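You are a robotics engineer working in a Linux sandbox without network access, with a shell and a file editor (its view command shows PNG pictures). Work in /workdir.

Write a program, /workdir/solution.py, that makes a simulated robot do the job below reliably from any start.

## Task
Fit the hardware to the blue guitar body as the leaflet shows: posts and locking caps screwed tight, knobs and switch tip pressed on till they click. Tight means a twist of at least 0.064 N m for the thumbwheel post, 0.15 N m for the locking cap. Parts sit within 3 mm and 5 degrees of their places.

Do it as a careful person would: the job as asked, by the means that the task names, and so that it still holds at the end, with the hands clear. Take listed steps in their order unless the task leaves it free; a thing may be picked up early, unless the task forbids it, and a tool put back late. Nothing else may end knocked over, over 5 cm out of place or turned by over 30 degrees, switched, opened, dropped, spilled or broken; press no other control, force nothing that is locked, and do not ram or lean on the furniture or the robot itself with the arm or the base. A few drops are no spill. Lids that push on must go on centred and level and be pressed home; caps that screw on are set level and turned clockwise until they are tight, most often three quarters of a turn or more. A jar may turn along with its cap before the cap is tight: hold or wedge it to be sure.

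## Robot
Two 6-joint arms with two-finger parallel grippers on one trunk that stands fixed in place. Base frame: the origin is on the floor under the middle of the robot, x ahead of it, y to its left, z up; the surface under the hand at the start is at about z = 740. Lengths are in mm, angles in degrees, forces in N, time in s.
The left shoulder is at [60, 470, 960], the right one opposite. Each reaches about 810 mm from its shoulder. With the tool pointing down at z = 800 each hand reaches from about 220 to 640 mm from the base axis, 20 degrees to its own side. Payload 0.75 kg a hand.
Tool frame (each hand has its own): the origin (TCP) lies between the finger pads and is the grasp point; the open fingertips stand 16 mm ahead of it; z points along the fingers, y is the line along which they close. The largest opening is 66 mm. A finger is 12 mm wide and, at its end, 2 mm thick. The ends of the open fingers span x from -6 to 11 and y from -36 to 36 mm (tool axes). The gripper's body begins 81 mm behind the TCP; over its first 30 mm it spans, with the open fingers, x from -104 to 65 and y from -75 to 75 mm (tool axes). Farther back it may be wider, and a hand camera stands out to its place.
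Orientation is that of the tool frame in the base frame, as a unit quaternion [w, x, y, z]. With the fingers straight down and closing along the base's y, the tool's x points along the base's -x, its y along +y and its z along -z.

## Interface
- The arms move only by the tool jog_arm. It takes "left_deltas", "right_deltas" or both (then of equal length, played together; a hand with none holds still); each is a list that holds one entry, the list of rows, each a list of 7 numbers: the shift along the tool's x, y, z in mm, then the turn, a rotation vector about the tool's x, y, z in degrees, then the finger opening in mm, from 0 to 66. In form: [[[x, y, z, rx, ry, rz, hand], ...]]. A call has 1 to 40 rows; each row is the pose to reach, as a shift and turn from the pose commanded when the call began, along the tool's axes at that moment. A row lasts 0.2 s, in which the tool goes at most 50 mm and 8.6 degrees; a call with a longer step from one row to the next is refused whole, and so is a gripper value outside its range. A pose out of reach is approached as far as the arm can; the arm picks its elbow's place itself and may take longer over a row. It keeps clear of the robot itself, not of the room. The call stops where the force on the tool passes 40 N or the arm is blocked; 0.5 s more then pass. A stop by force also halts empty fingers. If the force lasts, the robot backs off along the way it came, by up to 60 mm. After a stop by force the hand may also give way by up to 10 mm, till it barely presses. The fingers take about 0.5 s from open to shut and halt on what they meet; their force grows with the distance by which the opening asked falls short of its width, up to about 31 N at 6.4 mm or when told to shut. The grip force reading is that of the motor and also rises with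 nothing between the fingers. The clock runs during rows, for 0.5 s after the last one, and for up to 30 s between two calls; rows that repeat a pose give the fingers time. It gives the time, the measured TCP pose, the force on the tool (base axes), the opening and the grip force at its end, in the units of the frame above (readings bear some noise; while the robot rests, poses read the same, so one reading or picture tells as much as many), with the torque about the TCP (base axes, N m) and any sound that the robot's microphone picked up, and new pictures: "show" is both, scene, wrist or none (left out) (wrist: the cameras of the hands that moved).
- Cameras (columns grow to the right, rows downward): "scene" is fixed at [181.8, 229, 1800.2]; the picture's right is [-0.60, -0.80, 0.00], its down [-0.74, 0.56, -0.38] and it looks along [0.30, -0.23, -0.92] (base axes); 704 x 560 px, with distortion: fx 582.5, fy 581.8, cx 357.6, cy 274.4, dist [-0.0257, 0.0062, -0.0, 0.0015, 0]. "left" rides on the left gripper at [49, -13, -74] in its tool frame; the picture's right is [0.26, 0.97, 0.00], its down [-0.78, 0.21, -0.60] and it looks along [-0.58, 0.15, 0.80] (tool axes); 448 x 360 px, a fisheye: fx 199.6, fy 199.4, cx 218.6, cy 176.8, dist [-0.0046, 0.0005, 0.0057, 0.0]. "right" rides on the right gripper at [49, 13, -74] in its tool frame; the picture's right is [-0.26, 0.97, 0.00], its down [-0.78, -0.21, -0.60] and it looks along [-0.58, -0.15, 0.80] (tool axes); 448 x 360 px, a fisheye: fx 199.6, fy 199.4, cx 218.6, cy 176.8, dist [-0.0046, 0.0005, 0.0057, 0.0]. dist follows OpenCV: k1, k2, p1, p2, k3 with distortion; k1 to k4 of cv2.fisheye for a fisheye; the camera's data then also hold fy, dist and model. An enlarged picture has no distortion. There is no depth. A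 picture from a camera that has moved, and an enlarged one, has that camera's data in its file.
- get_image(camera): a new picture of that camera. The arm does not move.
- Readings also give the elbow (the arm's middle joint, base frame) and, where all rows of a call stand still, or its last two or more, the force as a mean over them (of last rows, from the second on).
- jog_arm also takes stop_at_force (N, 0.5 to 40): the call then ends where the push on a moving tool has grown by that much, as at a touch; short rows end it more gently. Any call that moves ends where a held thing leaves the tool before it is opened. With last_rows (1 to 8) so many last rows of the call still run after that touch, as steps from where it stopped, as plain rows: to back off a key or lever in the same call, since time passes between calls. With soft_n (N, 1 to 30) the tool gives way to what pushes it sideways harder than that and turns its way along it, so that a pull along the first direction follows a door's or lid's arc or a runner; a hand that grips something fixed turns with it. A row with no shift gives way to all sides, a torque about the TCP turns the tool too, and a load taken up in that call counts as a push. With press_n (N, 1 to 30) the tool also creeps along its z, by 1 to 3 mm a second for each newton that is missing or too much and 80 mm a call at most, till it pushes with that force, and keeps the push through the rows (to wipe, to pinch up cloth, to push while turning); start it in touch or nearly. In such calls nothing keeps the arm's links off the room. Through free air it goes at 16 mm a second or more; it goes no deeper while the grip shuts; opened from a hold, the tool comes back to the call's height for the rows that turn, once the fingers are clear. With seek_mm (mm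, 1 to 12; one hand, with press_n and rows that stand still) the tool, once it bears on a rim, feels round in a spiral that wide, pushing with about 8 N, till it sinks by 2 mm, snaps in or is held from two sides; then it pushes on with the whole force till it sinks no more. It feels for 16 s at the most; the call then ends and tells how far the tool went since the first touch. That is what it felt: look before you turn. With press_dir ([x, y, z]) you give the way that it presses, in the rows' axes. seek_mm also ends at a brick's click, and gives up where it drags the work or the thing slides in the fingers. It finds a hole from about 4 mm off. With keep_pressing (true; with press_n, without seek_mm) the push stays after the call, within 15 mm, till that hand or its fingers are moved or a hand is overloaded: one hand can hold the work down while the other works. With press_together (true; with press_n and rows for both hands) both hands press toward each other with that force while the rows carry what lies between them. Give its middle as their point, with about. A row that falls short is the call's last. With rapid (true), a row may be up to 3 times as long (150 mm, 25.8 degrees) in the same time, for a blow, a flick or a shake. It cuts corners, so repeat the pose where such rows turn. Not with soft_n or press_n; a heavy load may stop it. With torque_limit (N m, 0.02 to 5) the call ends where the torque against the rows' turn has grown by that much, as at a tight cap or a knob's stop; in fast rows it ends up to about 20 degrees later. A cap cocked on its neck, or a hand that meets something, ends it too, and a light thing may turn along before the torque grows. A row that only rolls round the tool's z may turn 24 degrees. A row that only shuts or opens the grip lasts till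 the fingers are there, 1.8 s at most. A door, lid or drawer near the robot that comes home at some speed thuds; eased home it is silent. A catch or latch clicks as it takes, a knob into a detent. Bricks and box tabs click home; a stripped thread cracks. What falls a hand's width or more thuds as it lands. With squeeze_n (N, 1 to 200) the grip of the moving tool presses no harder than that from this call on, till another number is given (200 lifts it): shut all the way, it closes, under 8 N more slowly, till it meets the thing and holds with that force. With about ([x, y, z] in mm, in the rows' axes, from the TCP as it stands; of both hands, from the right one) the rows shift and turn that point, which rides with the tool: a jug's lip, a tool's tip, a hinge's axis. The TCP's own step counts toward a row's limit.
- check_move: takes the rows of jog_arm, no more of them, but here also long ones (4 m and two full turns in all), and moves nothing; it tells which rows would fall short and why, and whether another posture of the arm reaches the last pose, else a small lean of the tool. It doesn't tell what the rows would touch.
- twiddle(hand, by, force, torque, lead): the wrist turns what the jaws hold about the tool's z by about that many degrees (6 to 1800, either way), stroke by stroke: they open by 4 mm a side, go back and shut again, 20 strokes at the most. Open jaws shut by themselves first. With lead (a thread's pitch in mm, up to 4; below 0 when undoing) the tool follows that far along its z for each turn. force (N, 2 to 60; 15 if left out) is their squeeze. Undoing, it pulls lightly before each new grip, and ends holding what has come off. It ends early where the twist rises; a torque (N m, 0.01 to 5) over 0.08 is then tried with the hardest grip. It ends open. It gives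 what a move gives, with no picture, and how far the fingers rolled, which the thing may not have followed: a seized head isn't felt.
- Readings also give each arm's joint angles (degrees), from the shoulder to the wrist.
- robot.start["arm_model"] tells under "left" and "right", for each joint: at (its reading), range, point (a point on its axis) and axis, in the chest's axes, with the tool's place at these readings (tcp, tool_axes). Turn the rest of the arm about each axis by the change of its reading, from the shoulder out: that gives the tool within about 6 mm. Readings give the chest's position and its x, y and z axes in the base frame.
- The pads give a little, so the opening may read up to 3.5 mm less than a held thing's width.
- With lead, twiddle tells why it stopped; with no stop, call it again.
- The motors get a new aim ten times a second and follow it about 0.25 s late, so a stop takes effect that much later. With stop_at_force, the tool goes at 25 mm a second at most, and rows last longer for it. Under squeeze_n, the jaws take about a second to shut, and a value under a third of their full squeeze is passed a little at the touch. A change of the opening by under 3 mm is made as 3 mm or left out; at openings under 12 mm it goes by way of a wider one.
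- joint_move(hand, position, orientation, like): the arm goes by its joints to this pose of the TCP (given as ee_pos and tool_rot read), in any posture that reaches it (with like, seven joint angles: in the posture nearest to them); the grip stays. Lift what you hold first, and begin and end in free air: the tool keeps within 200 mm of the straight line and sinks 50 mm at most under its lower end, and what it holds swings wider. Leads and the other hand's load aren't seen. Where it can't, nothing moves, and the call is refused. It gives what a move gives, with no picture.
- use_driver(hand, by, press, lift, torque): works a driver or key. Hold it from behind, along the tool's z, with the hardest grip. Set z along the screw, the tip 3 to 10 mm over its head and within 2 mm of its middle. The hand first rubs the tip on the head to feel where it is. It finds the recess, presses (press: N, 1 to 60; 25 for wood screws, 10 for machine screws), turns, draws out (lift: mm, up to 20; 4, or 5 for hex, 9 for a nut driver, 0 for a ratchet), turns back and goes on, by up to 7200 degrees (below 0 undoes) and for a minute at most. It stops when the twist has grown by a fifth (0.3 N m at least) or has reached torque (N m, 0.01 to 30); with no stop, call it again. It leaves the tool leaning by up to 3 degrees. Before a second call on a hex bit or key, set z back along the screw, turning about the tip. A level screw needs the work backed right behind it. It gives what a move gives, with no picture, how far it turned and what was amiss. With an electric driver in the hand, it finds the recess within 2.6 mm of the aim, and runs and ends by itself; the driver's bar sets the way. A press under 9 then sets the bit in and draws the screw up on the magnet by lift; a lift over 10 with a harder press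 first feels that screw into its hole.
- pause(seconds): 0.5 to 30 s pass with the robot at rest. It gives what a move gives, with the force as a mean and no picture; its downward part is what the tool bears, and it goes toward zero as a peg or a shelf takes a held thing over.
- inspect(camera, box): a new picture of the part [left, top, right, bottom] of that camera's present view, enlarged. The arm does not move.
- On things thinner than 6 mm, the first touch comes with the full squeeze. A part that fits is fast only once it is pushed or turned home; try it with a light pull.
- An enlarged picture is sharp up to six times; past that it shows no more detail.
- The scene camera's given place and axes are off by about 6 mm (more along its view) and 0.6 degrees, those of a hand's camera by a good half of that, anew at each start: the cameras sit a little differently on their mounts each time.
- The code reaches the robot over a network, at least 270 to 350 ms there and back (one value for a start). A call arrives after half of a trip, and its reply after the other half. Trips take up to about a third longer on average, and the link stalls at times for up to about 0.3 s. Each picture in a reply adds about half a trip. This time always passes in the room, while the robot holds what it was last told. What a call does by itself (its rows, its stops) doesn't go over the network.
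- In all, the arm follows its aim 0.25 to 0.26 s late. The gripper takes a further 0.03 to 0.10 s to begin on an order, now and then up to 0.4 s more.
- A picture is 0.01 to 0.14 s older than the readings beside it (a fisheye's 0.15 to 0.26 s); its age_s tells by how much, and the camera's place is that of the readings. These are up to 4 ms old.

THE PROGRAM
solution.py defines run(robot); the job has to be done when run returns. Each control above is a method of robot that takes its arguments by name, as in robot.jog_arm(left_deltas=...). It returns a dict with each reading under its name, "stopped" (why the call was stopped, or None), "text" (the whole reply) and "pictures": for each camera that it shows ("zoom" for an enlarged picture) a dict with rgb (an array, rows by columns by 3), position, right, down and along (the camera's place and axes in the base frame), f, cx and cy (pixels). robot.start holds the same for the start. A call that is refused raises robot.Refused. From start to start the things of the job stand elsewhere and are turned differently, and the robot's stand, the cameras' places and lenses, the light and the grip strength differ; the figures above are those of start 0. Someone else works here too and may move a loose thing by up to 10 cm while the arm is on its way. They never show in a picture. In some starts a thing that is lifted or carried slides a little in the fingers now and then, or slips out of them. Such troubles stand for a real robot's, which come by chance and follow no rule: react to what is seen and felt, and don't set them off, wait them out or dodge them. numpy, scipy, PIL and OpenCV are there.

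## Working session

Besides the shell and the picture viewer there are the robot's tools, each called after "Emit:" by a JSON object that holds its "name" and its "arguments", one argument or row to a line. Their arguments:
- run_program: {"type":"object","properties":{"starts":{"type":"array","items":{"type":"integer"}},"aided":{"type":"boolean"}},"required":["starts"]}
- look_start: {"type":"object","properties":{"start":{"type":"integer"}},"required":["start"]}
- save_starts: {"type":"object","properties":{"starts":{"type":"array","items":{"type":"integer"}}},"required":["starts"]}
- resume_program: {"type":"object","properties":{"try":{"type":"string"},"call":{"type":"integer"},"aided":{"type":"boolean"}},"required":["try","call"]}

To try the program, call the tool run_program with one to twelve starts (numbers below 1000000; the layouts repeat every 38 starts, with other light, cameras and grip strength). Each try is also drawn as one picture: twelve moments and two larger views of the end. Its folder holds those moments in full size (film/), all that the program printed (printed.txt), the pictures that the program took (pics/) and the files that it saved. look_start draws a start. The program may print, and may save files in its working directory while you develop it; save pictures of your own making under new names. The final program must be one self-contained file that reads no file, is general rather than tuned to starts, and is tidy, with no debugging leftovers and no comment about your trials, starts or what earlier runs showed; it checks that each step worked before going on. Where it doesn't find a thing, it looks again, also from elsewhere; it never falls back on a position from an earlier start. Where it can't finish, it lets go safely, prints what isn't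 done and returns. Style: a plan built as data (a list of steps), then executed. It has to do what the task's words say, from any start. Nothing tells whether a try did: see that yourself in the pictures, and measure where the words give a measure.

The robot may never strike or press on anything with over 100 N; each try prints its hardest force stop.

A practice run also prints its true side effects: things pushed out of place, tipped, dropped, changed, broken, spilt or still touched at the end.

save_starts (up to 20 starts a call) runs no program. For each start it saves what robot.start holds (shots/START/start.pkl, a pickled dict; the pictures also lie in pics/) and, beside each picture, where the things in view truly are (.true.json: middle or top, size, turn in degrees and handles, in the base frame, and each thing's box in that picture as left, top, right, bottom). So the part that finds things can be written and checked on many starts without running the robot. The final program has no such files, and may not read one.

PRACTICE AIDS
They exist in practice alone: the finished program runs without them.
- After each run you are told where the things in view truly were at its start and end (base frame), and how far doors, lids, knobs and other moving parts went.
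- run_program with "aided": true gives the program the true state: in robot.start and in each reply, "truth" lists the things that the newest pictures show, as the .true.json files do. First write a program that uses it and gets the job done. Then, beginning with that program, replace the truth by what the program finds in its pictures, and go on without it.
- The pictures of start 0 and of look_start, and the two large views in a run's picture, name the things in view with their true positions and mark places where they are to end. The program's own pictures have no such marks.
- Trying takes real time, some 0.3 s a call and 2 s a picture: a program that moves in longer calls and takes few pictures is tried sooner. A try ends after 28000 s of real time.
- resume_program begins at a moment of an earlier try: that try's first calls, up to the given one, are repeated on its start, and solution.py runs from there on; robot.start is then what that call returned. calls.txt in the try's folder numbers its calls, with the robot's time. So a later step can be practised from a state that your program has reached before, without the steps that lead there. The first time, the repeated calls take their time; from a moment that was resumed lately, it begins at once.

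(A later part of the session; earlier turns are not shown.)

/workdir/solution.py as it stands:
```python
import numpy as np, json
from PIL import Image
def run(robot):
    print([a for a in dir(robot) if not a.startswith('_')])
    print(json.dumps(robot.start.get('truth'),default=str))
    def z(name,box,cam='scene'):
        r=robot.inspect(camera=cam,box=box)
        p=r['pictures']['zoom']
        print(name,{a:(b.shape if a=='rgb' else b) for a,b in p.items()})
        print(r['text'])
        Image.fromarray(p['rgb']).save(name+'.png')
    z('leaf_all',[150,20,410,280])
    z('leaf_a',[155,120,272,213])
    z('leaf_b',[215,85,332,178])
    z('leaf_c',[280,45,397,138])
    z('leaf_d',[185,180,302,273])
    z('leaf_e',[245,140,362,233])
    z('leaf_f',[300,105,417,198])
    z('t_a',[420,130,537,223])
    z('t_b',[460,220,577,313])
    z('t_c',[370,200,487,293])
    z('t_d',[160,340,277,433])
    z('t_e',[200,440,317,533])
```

View /workdir/runs/002_start0/film.png

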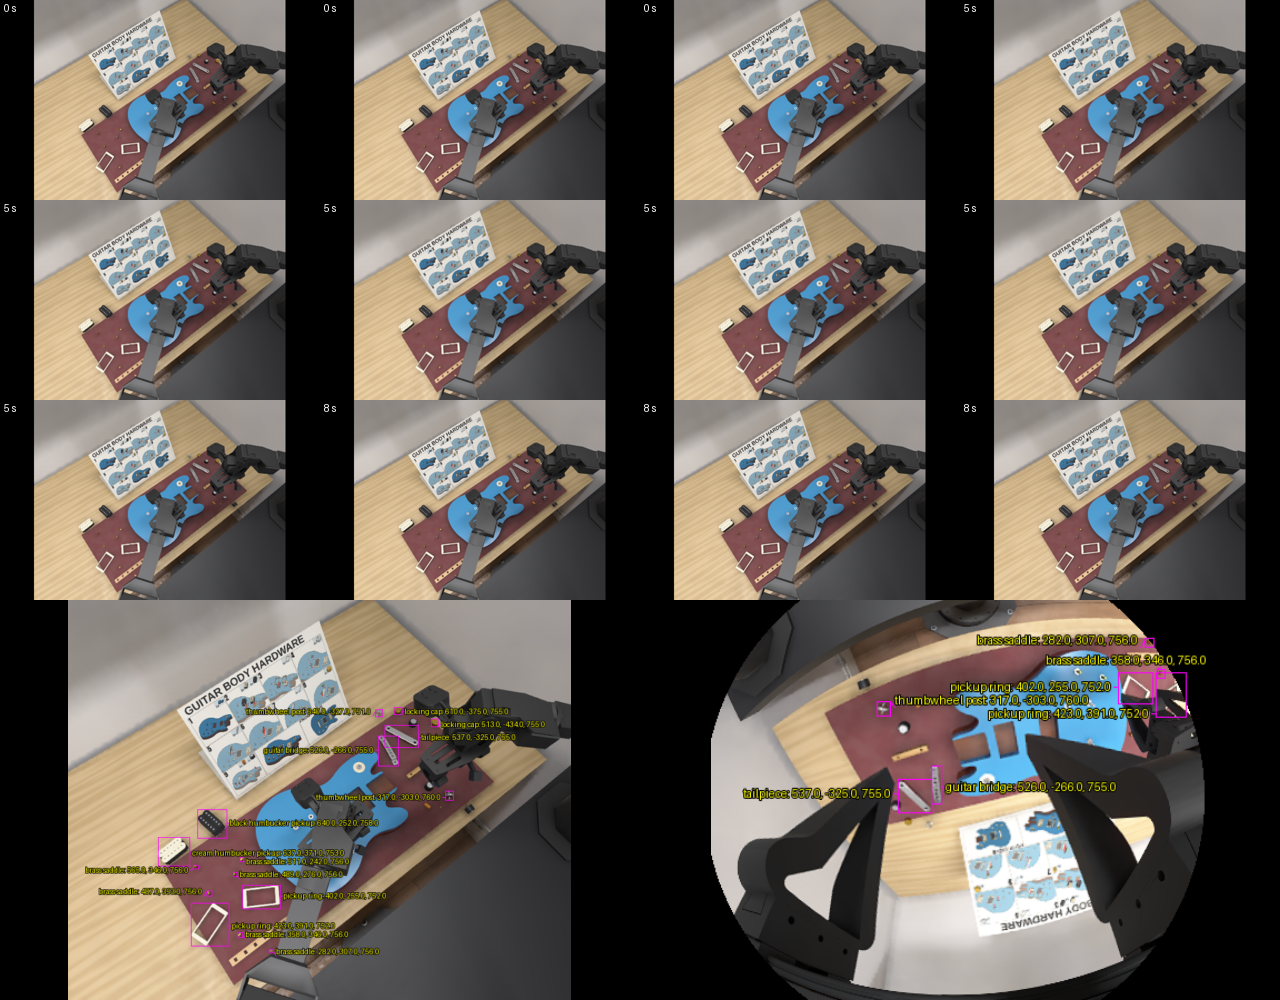

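View /workdir/runs/002_start0/leaf_a.png

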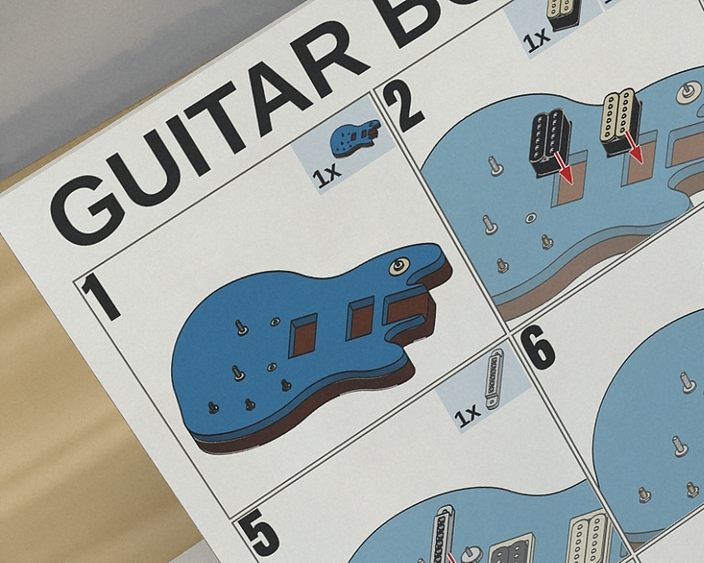

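View /workdir/runs/002_start0/leaf_b.png

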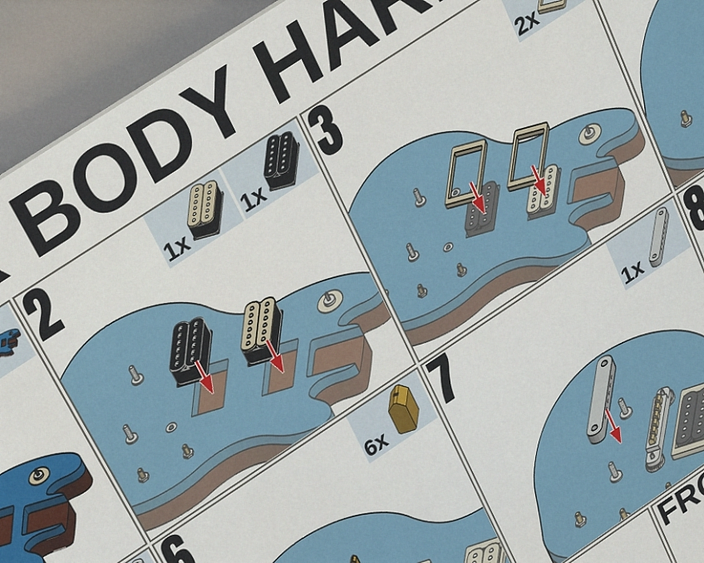

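View /workdir/runs/002_start0/leaf_c.png

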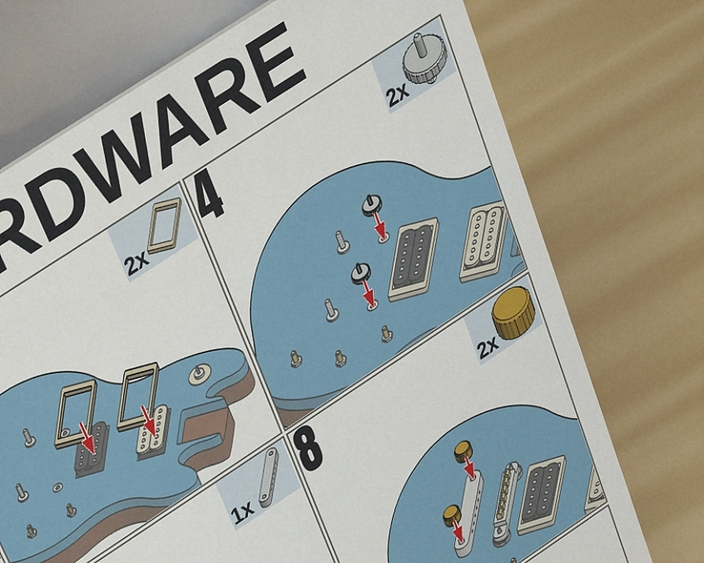

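View /workdir/runs/002_start0/leaf_d.png

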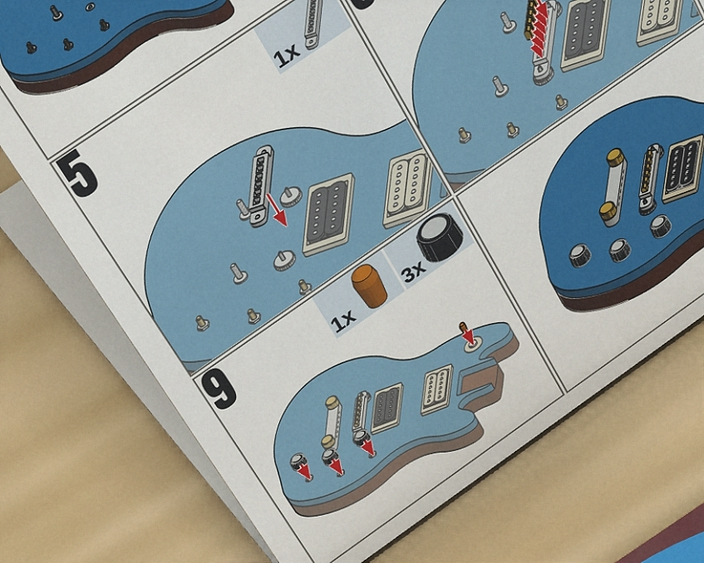

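View /workdir/runs/002_start0/leaf_e.png

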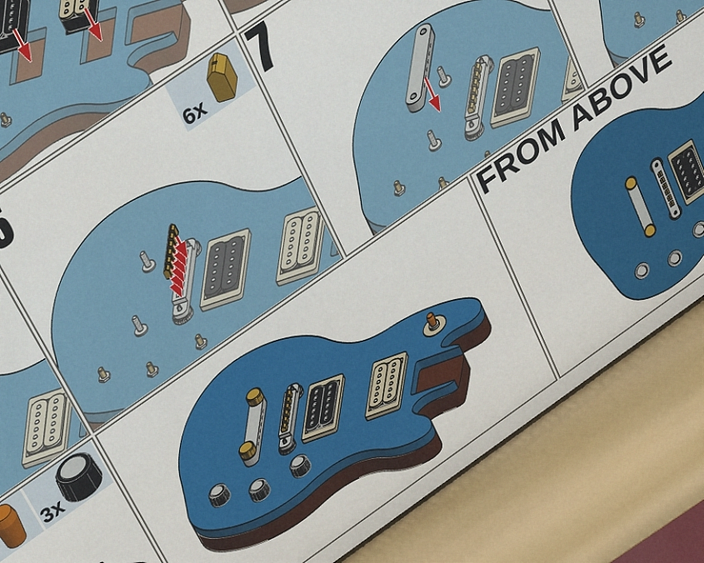

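View /workdir/runs/002_start0/leaf_f.png

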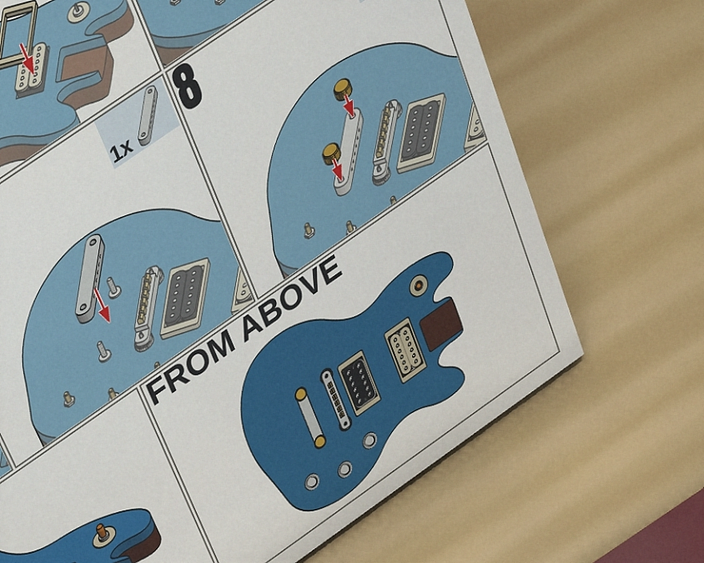

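View /workdir/runs/002_start0/t_a.png

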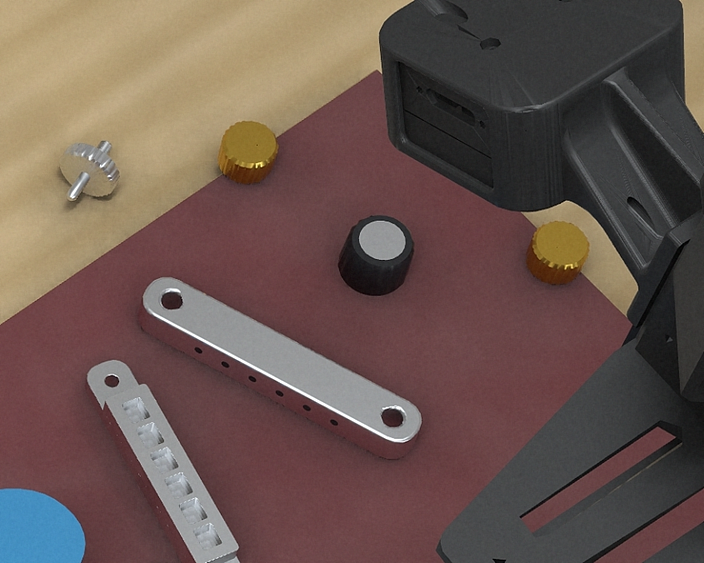

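View /workdir/runs/002_start0/t_b.png

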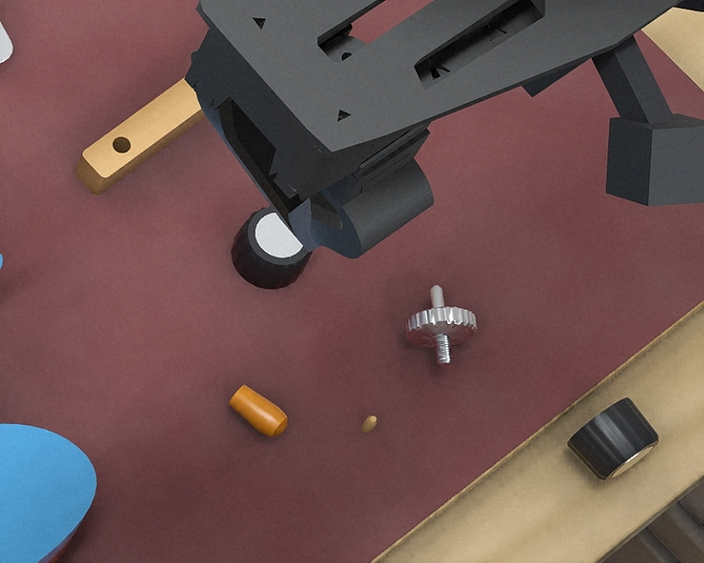

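View /workdir/runs/002_start0/t_d.png

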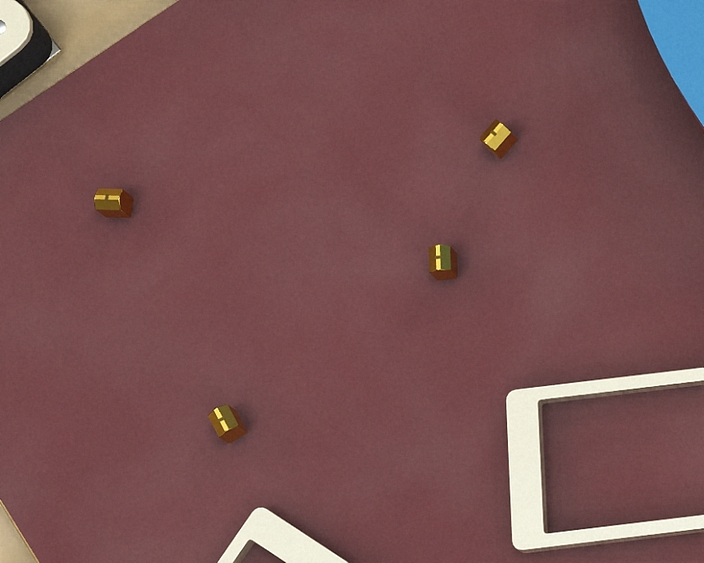

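View /workdir/runs/002_start0/t_e.png

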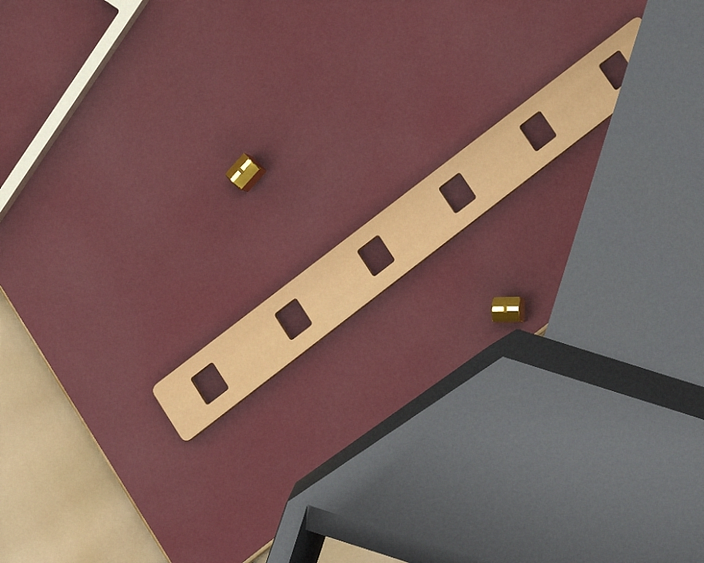

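```bash
cd /workdir; python3 -c "
from PIL import Image
for n,rng in enumerate([range(1,5),range(5,9)]):
    W=Image.new('RGB',(1408,1120))
    for k,i in enumerate(rng):
        W.paste(Image.open(f'shots/{i}/pics/000_scene.png'),((k%2)*704,(k//2)*560))
    W.save(f'pics/m{n}.png')
import json
for i in range(20):
    print(i, json.load(open(f'shots/{i}/pics/000_scene.json')))
"
```

```text
0 {'position': [181.8, 229.0, 1800.2], 'right': [-0.6041, -0.7969, 0.0], 'down': [-0.7369, 0.5586, -0.3807], 'along': [0.3034, -0.23, -0.9247], 'f': 582.5, 'cx': 357.6, 'cy': 274.4, 'fy': 581.8, 'dist': [-0.0257, 0.0062, -0.0, 0.0015, 0], 'model': 'radial', 'age_s': 0.097}
1 {'position': [255.2, 849.3, 1138.7], 'right': [-0.9394, -0.3429, 0.0], 'down': [-0.1207, 0.3306, -0.936], 'along': [0.321, -0.8793, -0.3519], 'f': 612.8, 'cx': 357.6, 'cy': 274.4, 'fy': 612.1, 'dist': [-0.0257, 0.0062, -0.0, 0.0015, 0], 'model': 'radial', 'age_s': 0.061}
2 {'position': [424.6, 817.9, 1098.1], 'right': [-0.9968, -0.0793, 0.0], 'down': [-0.0234, 0.2943, -0.9554], 'along': [0.0758, -0.9524, -0.2952], 'f': 642.4, 'cx': 357.6, 'cy': 274.4, 'fy': 641.7, 'dist': [-0.0257, 0.0062, -0.0, 0.0015, 0], 'model': 'radial', 'age_s': 0.03}
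3 {'position': [175.8, 759.5, 1199.5], 'right': [-0.9245, -0.3811, 0.0], 'down': [-0.1419, 0.3443, -0.9281], 'along': [0.3537, -0.858, -0.3724], 'f': 701.0, 'cx': 357.6, 'cy': 274.4, 'fy': 700.3, 'dist': [-0.0257, 0.0062, -0.0, 0.0015, 0], 'model': 'radial', 'age_s': 0.06}
4 {'position': [44.8, 843.7, 1144.4], 'right': [-0.8487, -0.5289, 0.0], 'down': [-0.1557, 0.2498, -0.9557], 'along': [0.5055, -0.8111, -0.2944], 'f': 696.6, 'cx': 357.6, 'cy': 274.4, 'fy': 695.8, 'dist': [-0.0257, 0.0062, -0.0, 0.0015, 0], 'model': 'radial', 'age_s': 0.029}
5 {'position': [233.4, 840.9, 1291.7], 'right': [-0.9503, -0.3114, 0.0], 'down': [-0.1588, 0.4846, -0.8602], 'along': [0.2679, -0.8174, -0.51], 'f': 609.7, 'cx': 357.6, 'cy': 274.4, 'fy': 609.1, 'dist': [-0.0257, 0.0062, -0.0, 0.0015, 0], 'model': 'radial', 'age_s': 0.027}
6 {'position': [169.8, 707.3, 1117.5], 'right': [-0.9137, -0.4064, 0.0], 'down': [-0.1253, 0.2817, -0.9513], 'along': [0.3866, -0.8692, -0.3083], 'f': 613.9, 'cx': 357.6, 'cy': 274.4, 'fy': 613.3, 'dist': [-0.0257, 0.0062, -0.0, 0.0015, 0], 'model': 'radial', 'age_s': 0.04}
7 {'position': [337.8, 880.7, 1097.4], 'right': [-0.9852, -0.1713, 0.0], 'down': [-0.0489, 0.2813, -0.9584], 'along': [0.1642, -0.9442, -0.2855], 'f': 667.0, 'cx': 357.6, 'cy': 274.4, 'fy': 666.3, 'dist': [-0.0257, 0.0062, -0.0, 0.0015, 0], 'model': 'radial', 'age_s': 0.135}
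8 {'position': [218.8, 760.0, 1174.2], 'right': [-0.9702, -0.2424, 0.0], 'down': [-0.0939, 0.376, -0.9219], 'along': [0.2234, -0.8944, -0.3875], 'f': 616.8, 'cx': 357.6, 'cy': 274.4, 'fy': 616.2, 'dist': [-0.0257, 0.0062, -0.0, 0.0015, 0], 'model': 'radial', 'age_s': 0.07}
9 {'position': [219.4, 754.9, 1218.3], 'right': [-0.9414, -0.3374, 0.0], 'down': [-0.1411, 0.3937, -0.9084], 'along': [0.3065, -0.8551, -0.4182], 'f': 648.4, 'cx': 357.6, 'cy': 274.4, 'fy': 647.7, 'dist': [-0.0257, 0.0062, -0.0, 0.0015, 0], 'model': 'radial', 'age_s': 0.062}
10 {'position': [-358.7, 351.4, 1262.0], 'right': [-0.4267, -0.9044, 0.0], 'down': [-0.3761, 0.1775, -0.9094], 'along': [0.8225, -0.3881, -0.4159], 'f': 673.4, 'cx': 357.6, 'cy': 274.4, 'fy': 672.6, 'dist': [-0.0257, 0.0062, -0.0, 0.0015, 0], 'model': 'radial', 'age_s': 0.061}
11 {'position': [307.5, 873.8, 1206.8], 'right': [-0.9588, -0.2841, 0.0], 'down': [-0.1237, 0.4174, -0.9003], 'along': [0.2558, -0.8632, -0.4353], 'f': 593.3, 'cx': 357.6, 'cy': 274.4, 'fy': 592.7, 'dist': [-0.0257, 0.0062, -0.0, 0.0015, 0], 'model': 'radial', 'age_s': 0.05}
12 {'position': [322.6, 920.8, 1073.3], 'right': [-0.974, -0.2264, 0.0], 'down': [-0.0526, 0.2261, -0.9727], 'along': [0.2202, -0.9474, -0.2321], 'f': 678.4, 'cx': 357.6, 'cy': 274.4, 'fy': 677.7, 'dist': [-0.0257, 0.0062, -0.0, 0.0015, 0], 'model': 'radial', 'age_s': 0.029}
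13 {'position': [155.9, 764.3, 1089.4], 'right': [-0.9443, -0.3291, 0.0], 'down': [-0.0941, 0.2698, -0.9583], 'along': [0.3154, -0.9049, -0.2857], 'f': 642.3, 'cx': 357.6, 'cy': 274.4, 'fy': 641.6, 'dist': [-0.0257, 0.0062, -0.0, 0.0015, 0], 'model': 'radial', 'age_s': 0.067}
14 {'position': [170.5, 882.2, 1099.8], 'right': [-0.9584, -0.2854, 0.0], 'down': [-0.0826, 0.2773, -0.9572], 'along': [0.2732, -0.9174, -0.2894], 'f': 659.8, 'cx': 357.6, 'cy': 274.4, 'fy': 659.1, 'dist': [-0.0257, 0.0062, -0.0, 0.0015, 0], 'model': 'radial', 'age_s': 0.086}
15 {'position': [-50.3, -150.1, 2178.3], 'right': [0.293, -0.9561, 0.0], 'down': [-0.9074, -0.278, -0.3151], 'along': [0.3012, 0.0923, -0.9491], 'f': 739.2, 'cx': 357.6, 'cy': 274.4, 'fy': 738.5, 'dist': [-0.0257, 0.0062, -0.0, 0.0015, 0], 'model': 'radial', 'age_s': 0.014}
16 {'position': [236.6, 908.2, 1086.8], 'right': [-0.9673, -0.2538, 0.0], 'down': [-0.0641, 0.2443, -0.9676], 'along': [0.2455, -0.9359, -0.2526], 'f': 642.3, 'cx': 357.6, 'cy': 274.4, 'fy': 641.6, 'dist': [-0.0257, 0.0062, -0.0, 0.0015, 0], 'model': 'radial', 'age_s': 0.054}
17 {'position': [204.1, 854.4, 1098.2], 'right': [-0.9568, -0.2907, 0.0], 'down': [-0.0825, 0.2714, -0.9589], 'along': [0.2788, -0.9175, -0.2837], 'f': 638.7, 'cx': 357.6, 'cy': 274.4, 'fy': 638.0, 'dist': [-0.0257, 0.0062, -0.0, 0.0015, 0], 'model': 'radial', 'age_s': 0.039}
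18 {'position': [140.5, 919.1, 1168.4], 'right': [-0.9341, -0.3571, 0.0], 'down': [-0.13, 0.3401, -0.9314], 'along': [0.3326, -0.87, -0.3641], 'f': 739.2, 'cx': 357.6, 'cy': 274.4, 'fy': 738.5, 'dist': [-0.0257, 0.0062, -0.0, 0.0015, 0], 'model': 'radial', 'age_s': 0.109}
19 {'position': [170.7, 422.5, 1617.1], 'right': [-0.693, -0.7209, 0.0], 'down': [-0.5855, 0.5629, -0.5834], 'along': [0.4206, -0.4043, -0.8122], 'f': 547.9, 'cx': 357.6, 'cy': 274.4, 'fy': 547.4, 'dist': [-0.0257, 0.0062, -0.0, 0.0015, 0], 'model': 'radial', 'age_s': 0.126}
```

View /workdir/pics/m0.png

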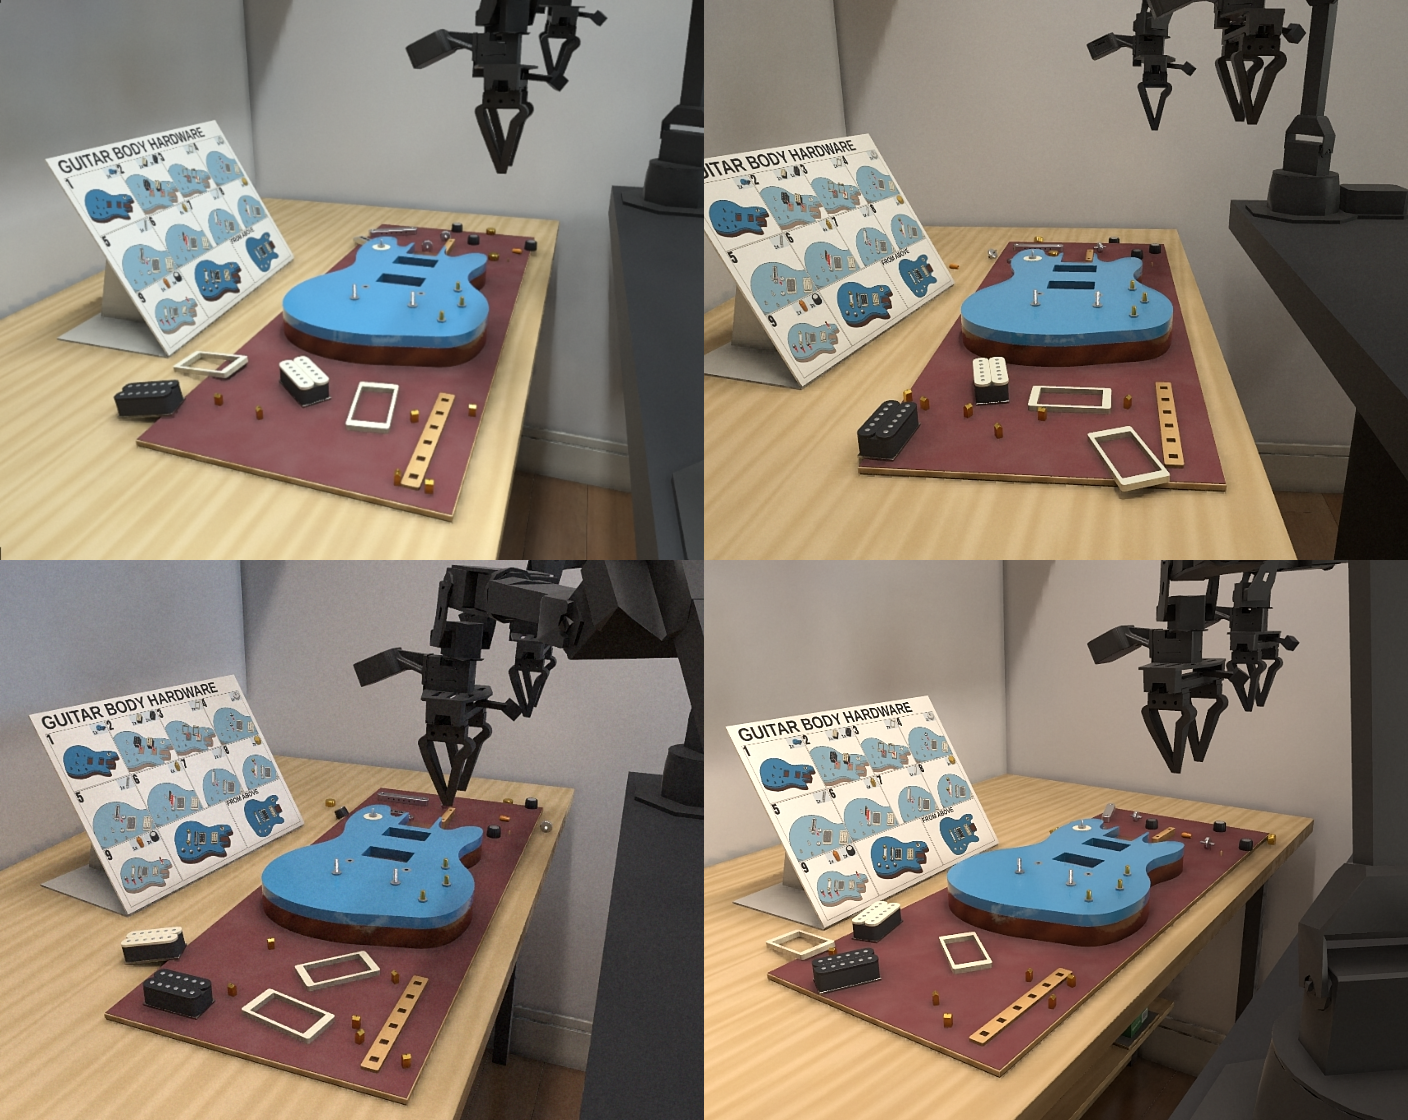

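```bash
cd /workdir; python3 -c "
import json
for i in range(20):
    t={}
    for c in ['scene','left','right']:
        for th in json.load(open(f'shots/{i}/pics/000_{c}.true.json'))['things']:
            t[(th['name'],tuple(th['centre']))]=th
    short={'black humbucker pickup':'BK','cream humbucker pickup':'CR','pickup ring':'R','guitar bridge':'BR','brass saddle':'s','tailpiece':'TP','thumbwheel post':'P','locking cap':'C'}
    print(i,' '.join(f\"{short[k[0]]}({int(k[1][0])},{int(k[1][1])},{int(k[1][2])}|{int(th['yaw'])}{'|t'+str(th['tilt']) if th['tilt'] else ''})\" for k,th in sorted(t.items())))
"
```

```text
0 BK(640,252,758|-79|t8) s(282,307,756|144) s(358,346,756|12) s(487,353,756|-94) s(489,276,756|59) s(511,242,756|-165) s(565,346,756|-38) CR(637,371,753|5) BR(526,-266,755|77) C(513,-434,755|47) C(610,-375,755|99) R(402,255,752|150) R(423,391,752|22) TP(537,-325,755|-70) P(317,-303,760|66|t90) P(640,-327,751|-69|t90)
1 BK(686,362,759|101|t9) s(333,260,756|95) s(349,397,756|102) s(380,395,756|-168) s(391,292,756|125) s(555,341,756|-138) s(613,332,756|-94) CR(532,272,762|50) BR(636,-276,755|-126) C(385,-269,755|-153) C(414,-433,755|-66) R(441,283,752|-171) R(673,255,751|82|t9) TP(612,-364,755|119) P(496,-355,760|52|t90) P(517,-281,760|-17|t90)
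2 BK(646,274,762|-5) s(409,187,756|155) s(499,220,756|76) s(539,257,756|-150) s(579,219,756|149) s(630,207,756|55) s(654,192,756|139) CR(566,159,762|14) BR(587,-375,755|-90) C(550,-416,755|-92) C(597,-549,750|-142|t33) R(411,288,752|23) R(472,180,752|-90) TP(587,-465,755|-90) P(459,-458,760|32|t90) P(677,-433,750|142|t47)
3 BK(597,225,762|-90) s(337,229,756|-55) s(391,212,756|-17) s(393,97,756|-134) s(403,191,756|-84) s(552,189,756|77) s(560,84,756|-51) CR(689,146,759|-70|t8) BR(587,-425,755|-90) C(394,-602,746|-13) C(723,-465,746|60) R(462,104,752|-45) R(476,203,752|-102) TP(587,-515,755|-90) P(302,-478,751|-180|t90) P(498,-511,760|10|t90)
4 BK(618,381,762|-29) s(390,303,756|-168) s(396,254,756|-100) s(443,269,756|18) s(460,389,756|-66) s(499,364,756|48) s(674,353,756|103) CR(686,268,762|-164) BR(673,-276,755|80) C(358,-399,750|88|t88) C(722,-224,750|18|t29) R(546,259,752|-128) R(740,350,749|-97|t7) TP(690,-379,755|22) P(440,-284,760|94|t90) P(623,-370,760|96|t90)
5 BK(644,370,762|-84) s(334,393,756|92) s(342,369,756|49) s(476,325,756|-18) s(572,329,756|53) s(597,323,756|-177) s(629,316,756|43) CR(689,267,758|-141|t9) BR(569,-246,755|86) C(462,-382,755|-156) C(676,-219,746|121) R(472,280,752|-90) R(483,393,752|168) TP(610,-376,755|141) P(415,-266,760|-45|t90) P(512,-352,760|30|t90)
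6 BK(616,250,762|-128) s(417,179,756|-90) s(450,156,756|-166) s(509,167,756|21) s(576,192,756|-47) s(703,177,756|-179) s(704,229,756|80) CR(620,110,762|-93) BR(593,-491,755|38) C(502,-573,755|-145) C(706,-431,755|166) R(509,247,752|-46) R(519,104,752|-94) TP(697,-507,755|135) P(418,-518,760|65|t90) P(423,-470,760|31|t90)
7 BK(597,375,762|-90) s(337,265,756|-31) s(408,348,756|-62) s(519,232,756|-115) s(521,323,756|-85) s(547,319,756|160) s(688,341,747|-4) CR(661,270,762|-152) BR(676,-276,753|47|t10) C(555,-257,755|-47) C(618,-422,755|127) R(450,276,752|19) R(472,375,752|-90) TP(515,-348,755|7) P(355,-366,760|-34|t90) P(578,-319,760|-27|t90)
8 BK(570,280,762|-116) s(282,250,756|-92) s(284,299,756|-166) s(359,212,756|146) s(370,247,756|-50) s(394,140,756|-12) s(546,221,756|-78) CR(587,133,762|70) BR(570,-421,755|79) C(280,-399,755|47) C(460,-484,755|-172) R(422,180,752|-90) R(438,274,752|167) TP(537,-465,755|-90) P(319,-348,760|-14|t90) P(689,-313,751|36|t90)
9 BK(682,252,759|-121|t9) s(335,271,756|-165) s(347,219,756|12) s(394,267,756|158) s(425,201,756|-179) s(430,224,756|25) s(475,139,756|-71) CR(564,148,762|-134) BR(587,-375,755|-90) C(657,-500,755|56) C(720,-477,746|-59) R(472,275,752|-90) R(582,237,752|-87) TP(587,-465,755|-90) P(339,-469,760|-173|t90) P(562,-414,760|140|t90)
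10 BK(607,286,762|175) s(335,323,756|-66) s(409,335,756|-86) s(422,187,756|-10) s(536,301,756|172) s(559,227,756|-115) s(564,269,756|3) CR(690,212,759|135|t8) BR(308,-377,750|-175|t35) C(528,-501,746|81) C(650,-303,755|-15) R(472,325,752|-90) R(498,229,752|-157) TP(587,-415,755|-90) P(500,-363,759|24|t131) P(609,-342,760|46|t90)
11 BK(681,399,759|-119|t9) s(338,392,756|92) s(345,285,756|-81) s(381,281,756|27) s(404,313,756|-66) s(499,238,756|-18) s(529,323,756|-172) CR(613,306,762|-65) BR(587,-275,755|-90) C(542,-470,746|42|t180) C(702,-378,746|-80) R(436,397,752|47) R(452,256,752|-8) TP(329,-356,755|-16) P(476,-369,760|-19|t90) P(689,-253,751|-86|t90)
12 BK(611,361,762|3) s(440,259,756|38) s(459,308,756|26) s(499,232,756|-118) s(540,399,756|50) s(573,317,756|-170) s(723,338,747|83) CR(716,245,762|-107|t13) BR(739,-306,751|-150|t9) C(511,-280,755|-99) C(589,-398,755|-2) R(512,357,752|90) R(587,243,752|-72) TP(637,-365,755|-90) P(383,-379,760|75|t90) P(549,-322,760|-12|t90)
13 BK(588,259,762|-122) s(458,242,756|-166) s(461,221,756|-48) s(491,170,756|-49) s(504,139,756|59) s(511,271,756|-80) s(606,192,756|42) CR(547,180,762|-90) BR(616,-394,754|108|t10) C(433,-554,746|77) C(483,-388,755|75) R(370,280,752|168) R(422,180,752|-90) TP(537,-465,755|-90) P(361,-443,760|-169|t90) P(639,-459,751|74|t90)
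14 BK(635,275,759|103|t9) s(347,237,756|-142) s(348,283,756|150) s(389,237,756|99) s(405,322,756|145) s(558,356,756|-82) s(607,376,756|93) CR(522,255,762|-14) BR(310,-354,755|-162) C(488,-300,755|52) C(532,-425,755|8) R(382,392,752|85) R(422,280,752|-90) TP(573,-359,755|109) P(412,-348,760|121|t90) P(621,-258,751|2|t90)
15 BK(636,241,758|-153|t10) s(287,334,756|-16) s(349,241,756|-59) s(427,272,756|-37) s(488,318,756|22) s(489,269,756|179) s(539,300,756|52) CR(547,230,762|-90) BR(508,-364,755|-168) C(276,-434,755|-75) C(573,-414,755|-96) R(422,230,752|-90) R(422,325,752|-90) TP(640,-400,752|39|t8) P(335,-382,760|53|t90) P(555,-366,760|-104|t90)
16 BK(637,383,762|-81) s(334,267,756|-75) s(336,293,756|-74) s(348,360,756|153) s(406,361,756|78) s(482,251,756|-152) s(600,331,756|94) CR(645,266,762|-167) BR(664,-293,755|123|t11) C(444,-346,755|92) C(618,-413,755|49) R(470,309,752|-99) R(472,375,752|-90) TP(587,-365,755|-90) P(336,-271,760|60|t90) P(533,-318,760|28|t90)
17 BK(629,341,762|35) s(337,261,756|8) s(386,270,756|-110) s(403,185,756|-146) s(436,182,756|128) s(560,348,756|-126) s(570,277,756|18) CR(597,230,762|-90) BR(584,-342,755|82) C(581,-416,755|56) C(614,-487,755|-103) R(461,348,752|-48) R(501,233,752|-41) TP(404,-378,755|-42) P(489,-297,760|140|t90) P(677,-322,751|-118|t90)
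18 BK(627,312,759|-162|t13) s(290,237,756|3) s(291,326,756|161) s(339,246,756|80) s(371,380,756|61) s(522,322,756|119) s(607,381,756|3) CR(525,240,762|97) BR(581,-265,755|70) C(279,-336,755|-79) C(300,-420,755|-62) R(390,260,752|-180) R(444,396,752|16) TP(607,-357,755|-165) P(448,-310,760|-122|t90) P(510,-353,760|100|t90)
19 BK(683,326,762|103) s(388,331,756|103) s(396,263,756|-61) s(572,189,756|-6) s(591,219,756|-63) s(614,272,756|97) s(625,342,756|-128) CR(686,251,762|-93) BR(627,-322,755|139) C(384,-318,755|56) C(523,-499,750|143|t33) R(487,223,752|-117) R(554,331,752|-61) TP(710,-406,755|-92) P(707,-308,760|35|t90) P(730,-354,751|100|t90)
```

View /workdir/pics/m1.png

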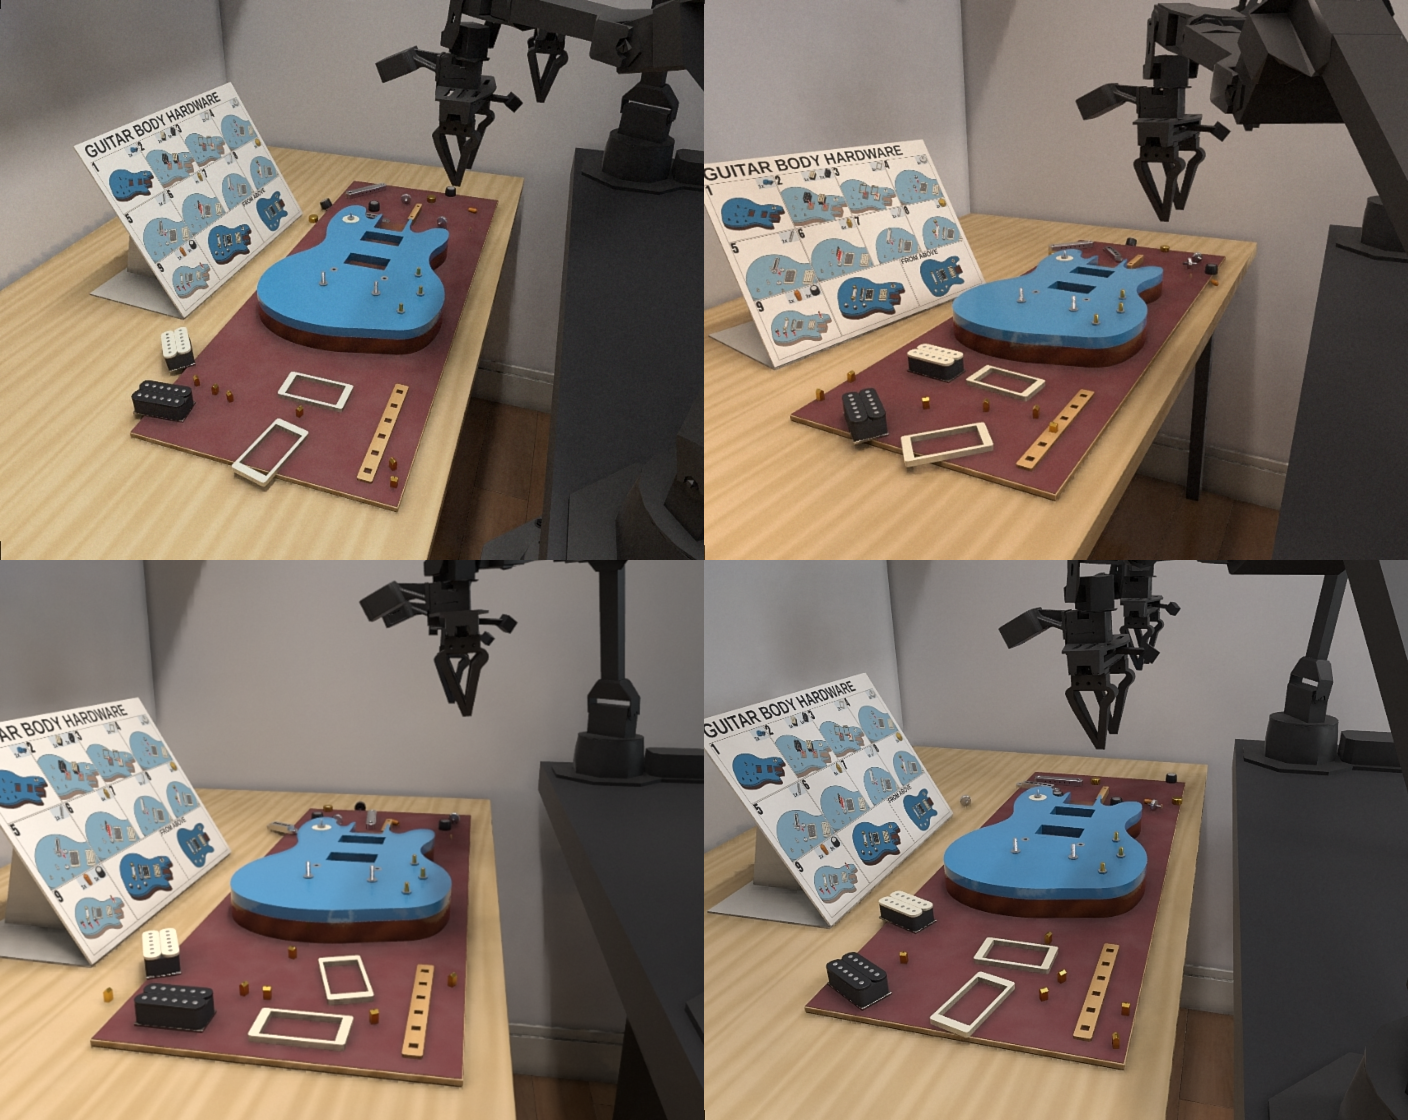

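```bash
cd /workdir; python3 -c "
import pickle,numpy as np
np.set_printoptions(precision=2,suppress=True,linewidth=200)
for i in range(20):
    s=pickle.load(open(f'shots/{i}/start.pkl','rb'))
    out=[]
    for h in ['left','right']:
        m=s['arm_model'][h]; P=np.array(m['point']); t=np.array(m['tcp'])
        out.append((P[1],np.linalg.norm(P[3]-P[1]).round(1),np.linalg.norm(P[5]-P[3]).round(1),np.linalg.norm(t-P[5]).round(1),s[h+'_ee_pos'],round(s['pictures'][h]['f'],1)))
    print(i,s['chest position'],*out)
"; cp solution.py /tmp/s0.py
```

```text
0 [0.0, -0.1, 960.1] (array([ 60., 470.,   0.]), np.float64(305.9), np.float64(300.0), np.float64(199.7), [345.5, 66.9, 973.8], 199.6) (array([  60., -470.,    0.]), np.float64(305.9), np.float64(300.0), np.float64(199.8), [313.7, -162.8, 1102.7], 199.6)
1 [0.2, 0.0, 960.0] (array([ 60., 470.,   0.]), np.float64(305.8), np.float64(300.0), np.float64(199.7), [330.2, 124.4, 1014.9], 199.6) (array([  60., -470.,    0.]), np.float64(305.9), np.float64(300.0), np.float64(199.7), [300.6, -184.7, 1092.2], 199.6)
2 [0.1, 0.1, 959.9] (array([ 60., 470.,   0.]), np.float64(305.9), np.float64(300.0), np.float64(199.7), [283.3, 56.4, 1060.1], 199.6) (array([  60., -470.,    0.]), np.float64(305.8), np.float64(300.0), np.float64(199.7), [370.0, -292.2, 1025.2], 199.6)
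3 [-0.0, 0.1, 960.0] (array([ 60., 470.,   0.]), np.float64(305.9), np.float64(300.1), np.float64(199.8), [350.0, 37.5, 974.0], 199.6) (array([  60., -470.,    0.]), np.float64(305.9), np.float64(300.0), np.float64(199.7), [327.5, -314.0, 1004.5], 199.6)
4 [-0.0, 0.1, 959.8] (array([ 60., 470.,   0.]), np.float64(305.8), np.float64(300.0), np.float64(199.8), [328.7, 129.9, 1000.3], 199.6) (array([  60., -470.,    0.]), np.float64(305.9), np.float64(300.0), np.float64(199.7), [359.2, -212.5, 1026.7], 199.6)
5 [-0.1, 0.1, 959.9] (array([ 60., 470.,   0.]), np.float64(305.9), np.float64(300.0), np.float64(199.7), [337.2, 104.4, 1020.8], 199.6) (array([  60., -470.,    0.]), np.float64(305.8), np.float64(299.9), np.float64(199.7), [268.0, -106.6, 1082.2], 199.6)
6 [-0.2, -0.0, 960.0] (array([ 60., 470.,   0.]), np.float64(305.8), np.float64(300.1), np.float64(199.7), [351.5, -6.1, 973.0], 199.6) (array([  60., -470.,    0.]), np.float64(305.8), np.float64(300.0), np.float64(199.7), [311.0, -329.2, 1052.2], 199.6)
7 [-0.0, -0.2, 960.0] (array([ 60., 470.,   0.]), np.float64(305.8), np.float64(300.1), np.float64(199.7), [341.6, 87.6, 1027.8], 199.6) (array([  60., -470.,    0.]), np.float64(305.9), np.float64(300.1), np.float64(199.7), [365.7, -200.7, 1017.2], 199.6)
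8 [0.2, 0.0, 960.1] (array([ 60., 470.,   0.]), np.float64(305.9), np.float64(299.9), np.float64(199.8), [348.2, 53.6, 996.8], 199.6) (array([  60., -470.,    0.]), np.float64(305.8), np.float64(300.0), np.float64(199.8), [354.3, -343.6, 1032.1], 199.6)
9 [0.1, -0.0, 960.1] (array([ 60., 470.,   0.]), np.float64(305.9), np.float64(299.9), np.float64(199.7), [345.4, 67.2, 974.2], 199.6) (array([  60., -470.,    0.]), np.float64(305.9), np.float64(300.0), np.float64(199.7), [365.2, -264.5, 1021.2], 199.6)
10 [0.1, 0.1, 960.0] (array([ 60., 470.,   0.]), np.float64(305.9), np.float64(299.9), np.float64(199.7), [348.3, 47.1, 973.4], 199.6) (array([  60., -470.,    0.]), np.float64(305.9), np.float64(300.0), np.float64(199.7), [397.0, -297.7, 1000.6], 199.6)
11 [-0.1, -0.2, 960.1] (array([ 60., 470.,   0.]), np.float64(305.9), np.float64(300.0), np.float64(199.7), [323.9, 140.2, 1030.5], 199.6) (array([  60., -470.,    0.]), np.float64(305.8), np.float64(300.0), np.float64(199.8), [361.3, -209.8, 1031.4], 199.6)
12 [-0.0, -0.2, 960.0] (array([ 60., 470.,   0.]), np.float64(305.8), np.float64(300.0), np.float64(199.8), [344.3, 73.8, 1029.6], 199.6) (array([  60., -470.,    0.]), np.float64(305.9), np.float64(300.0), np.float64(199.8), [422.6, -265.5, 1011.9], 199.6)
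13 [0.1, -0.1, 959.9] (array([ 60., 470.,   0.]), np.float64(305.8), np.float64(300.0), np.float64(199.7), [284.7, 46.7, 1051.6], 199.6) (array([  60., -470.,    0.]), np.float64(305.9), np.float64(300.0), np.float64(199.8), [415.1, -379.1, 1075.1], 199.6)
14 [0.1, 0.0, 960.1] (array([ 60., 470.,   0.]), np.float64(305.8), np.float64(300.1), np.float64(199.7), [333.1, 116.5, 1034.3], 199.6) (array([  60., -470.,    0.]), np.float64(305.9), np.float64(299.9), np.float64(199.8), [342.6, -238.2, 1052.6], 199.6)
15 [0.0, -0.0, 960.2] (array([ 60., 470.,   0.]), np.float64(305.9), np.float64(300.0), np.float64(199.7), [347.2, 59.0, 1008.2], 199.6) (array([  60., -470.,    0.]), np.float64(305.8), np.float64(300.0), np.float64(199.7), [334.2, -250.4, 1082.6], 199.6)
16 [0.1, -0.1, 960.1] (array([ 60., 470.,   0.]), np.float64(305.8), np.float64(300.0), np.float64(199.7), [262.6, 120.1, 1078.8], 199.6) (array([  60., -470.,    0.]), np.float64(305.9), np.float64(300.0), np.float64(199.7), [328.0, -128.4, 995.7], 199.6)
17 [0.2, -0.1, 960.0] (array([ 60., 470.,   0.]), np.float64(305.9), np.float64(300.0), np.float64(199.7), [345.7, 69.9, 1018.8], 199.6) (array([  60., -470.,    0.]), np.float64(305.8), np.float64(300.0), np.float64(199.8), [373.1, -239.8, 995.7], 199.6)
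18 [0.2, 0.1, 960.0] (array([ 60., 470.,   0.]), np.float64(305.8), np.float64(300.0), np.float64(199.8), [389.8, 146.7, 975.0], 199.6) (array([  60., -470.,    0.]), np.float64(305.9), np.float64(300.0), np.float64(199.7), [348.0, -230.3, 1056.5], 199.6)
19 [0.0, 0.1, 959.9] (array([ 60., 470.,   0.]), np.float64(305.9), np.float64(299.9), np.float64(199.7), [342.8, 79.7, 974.8], 199.6) (array([  60., -470.,    0.]), np.float64(305.9), np.float64(300.0), np.float64(199.7), [381.4, -239.0, 1008.6], 199.6)
```

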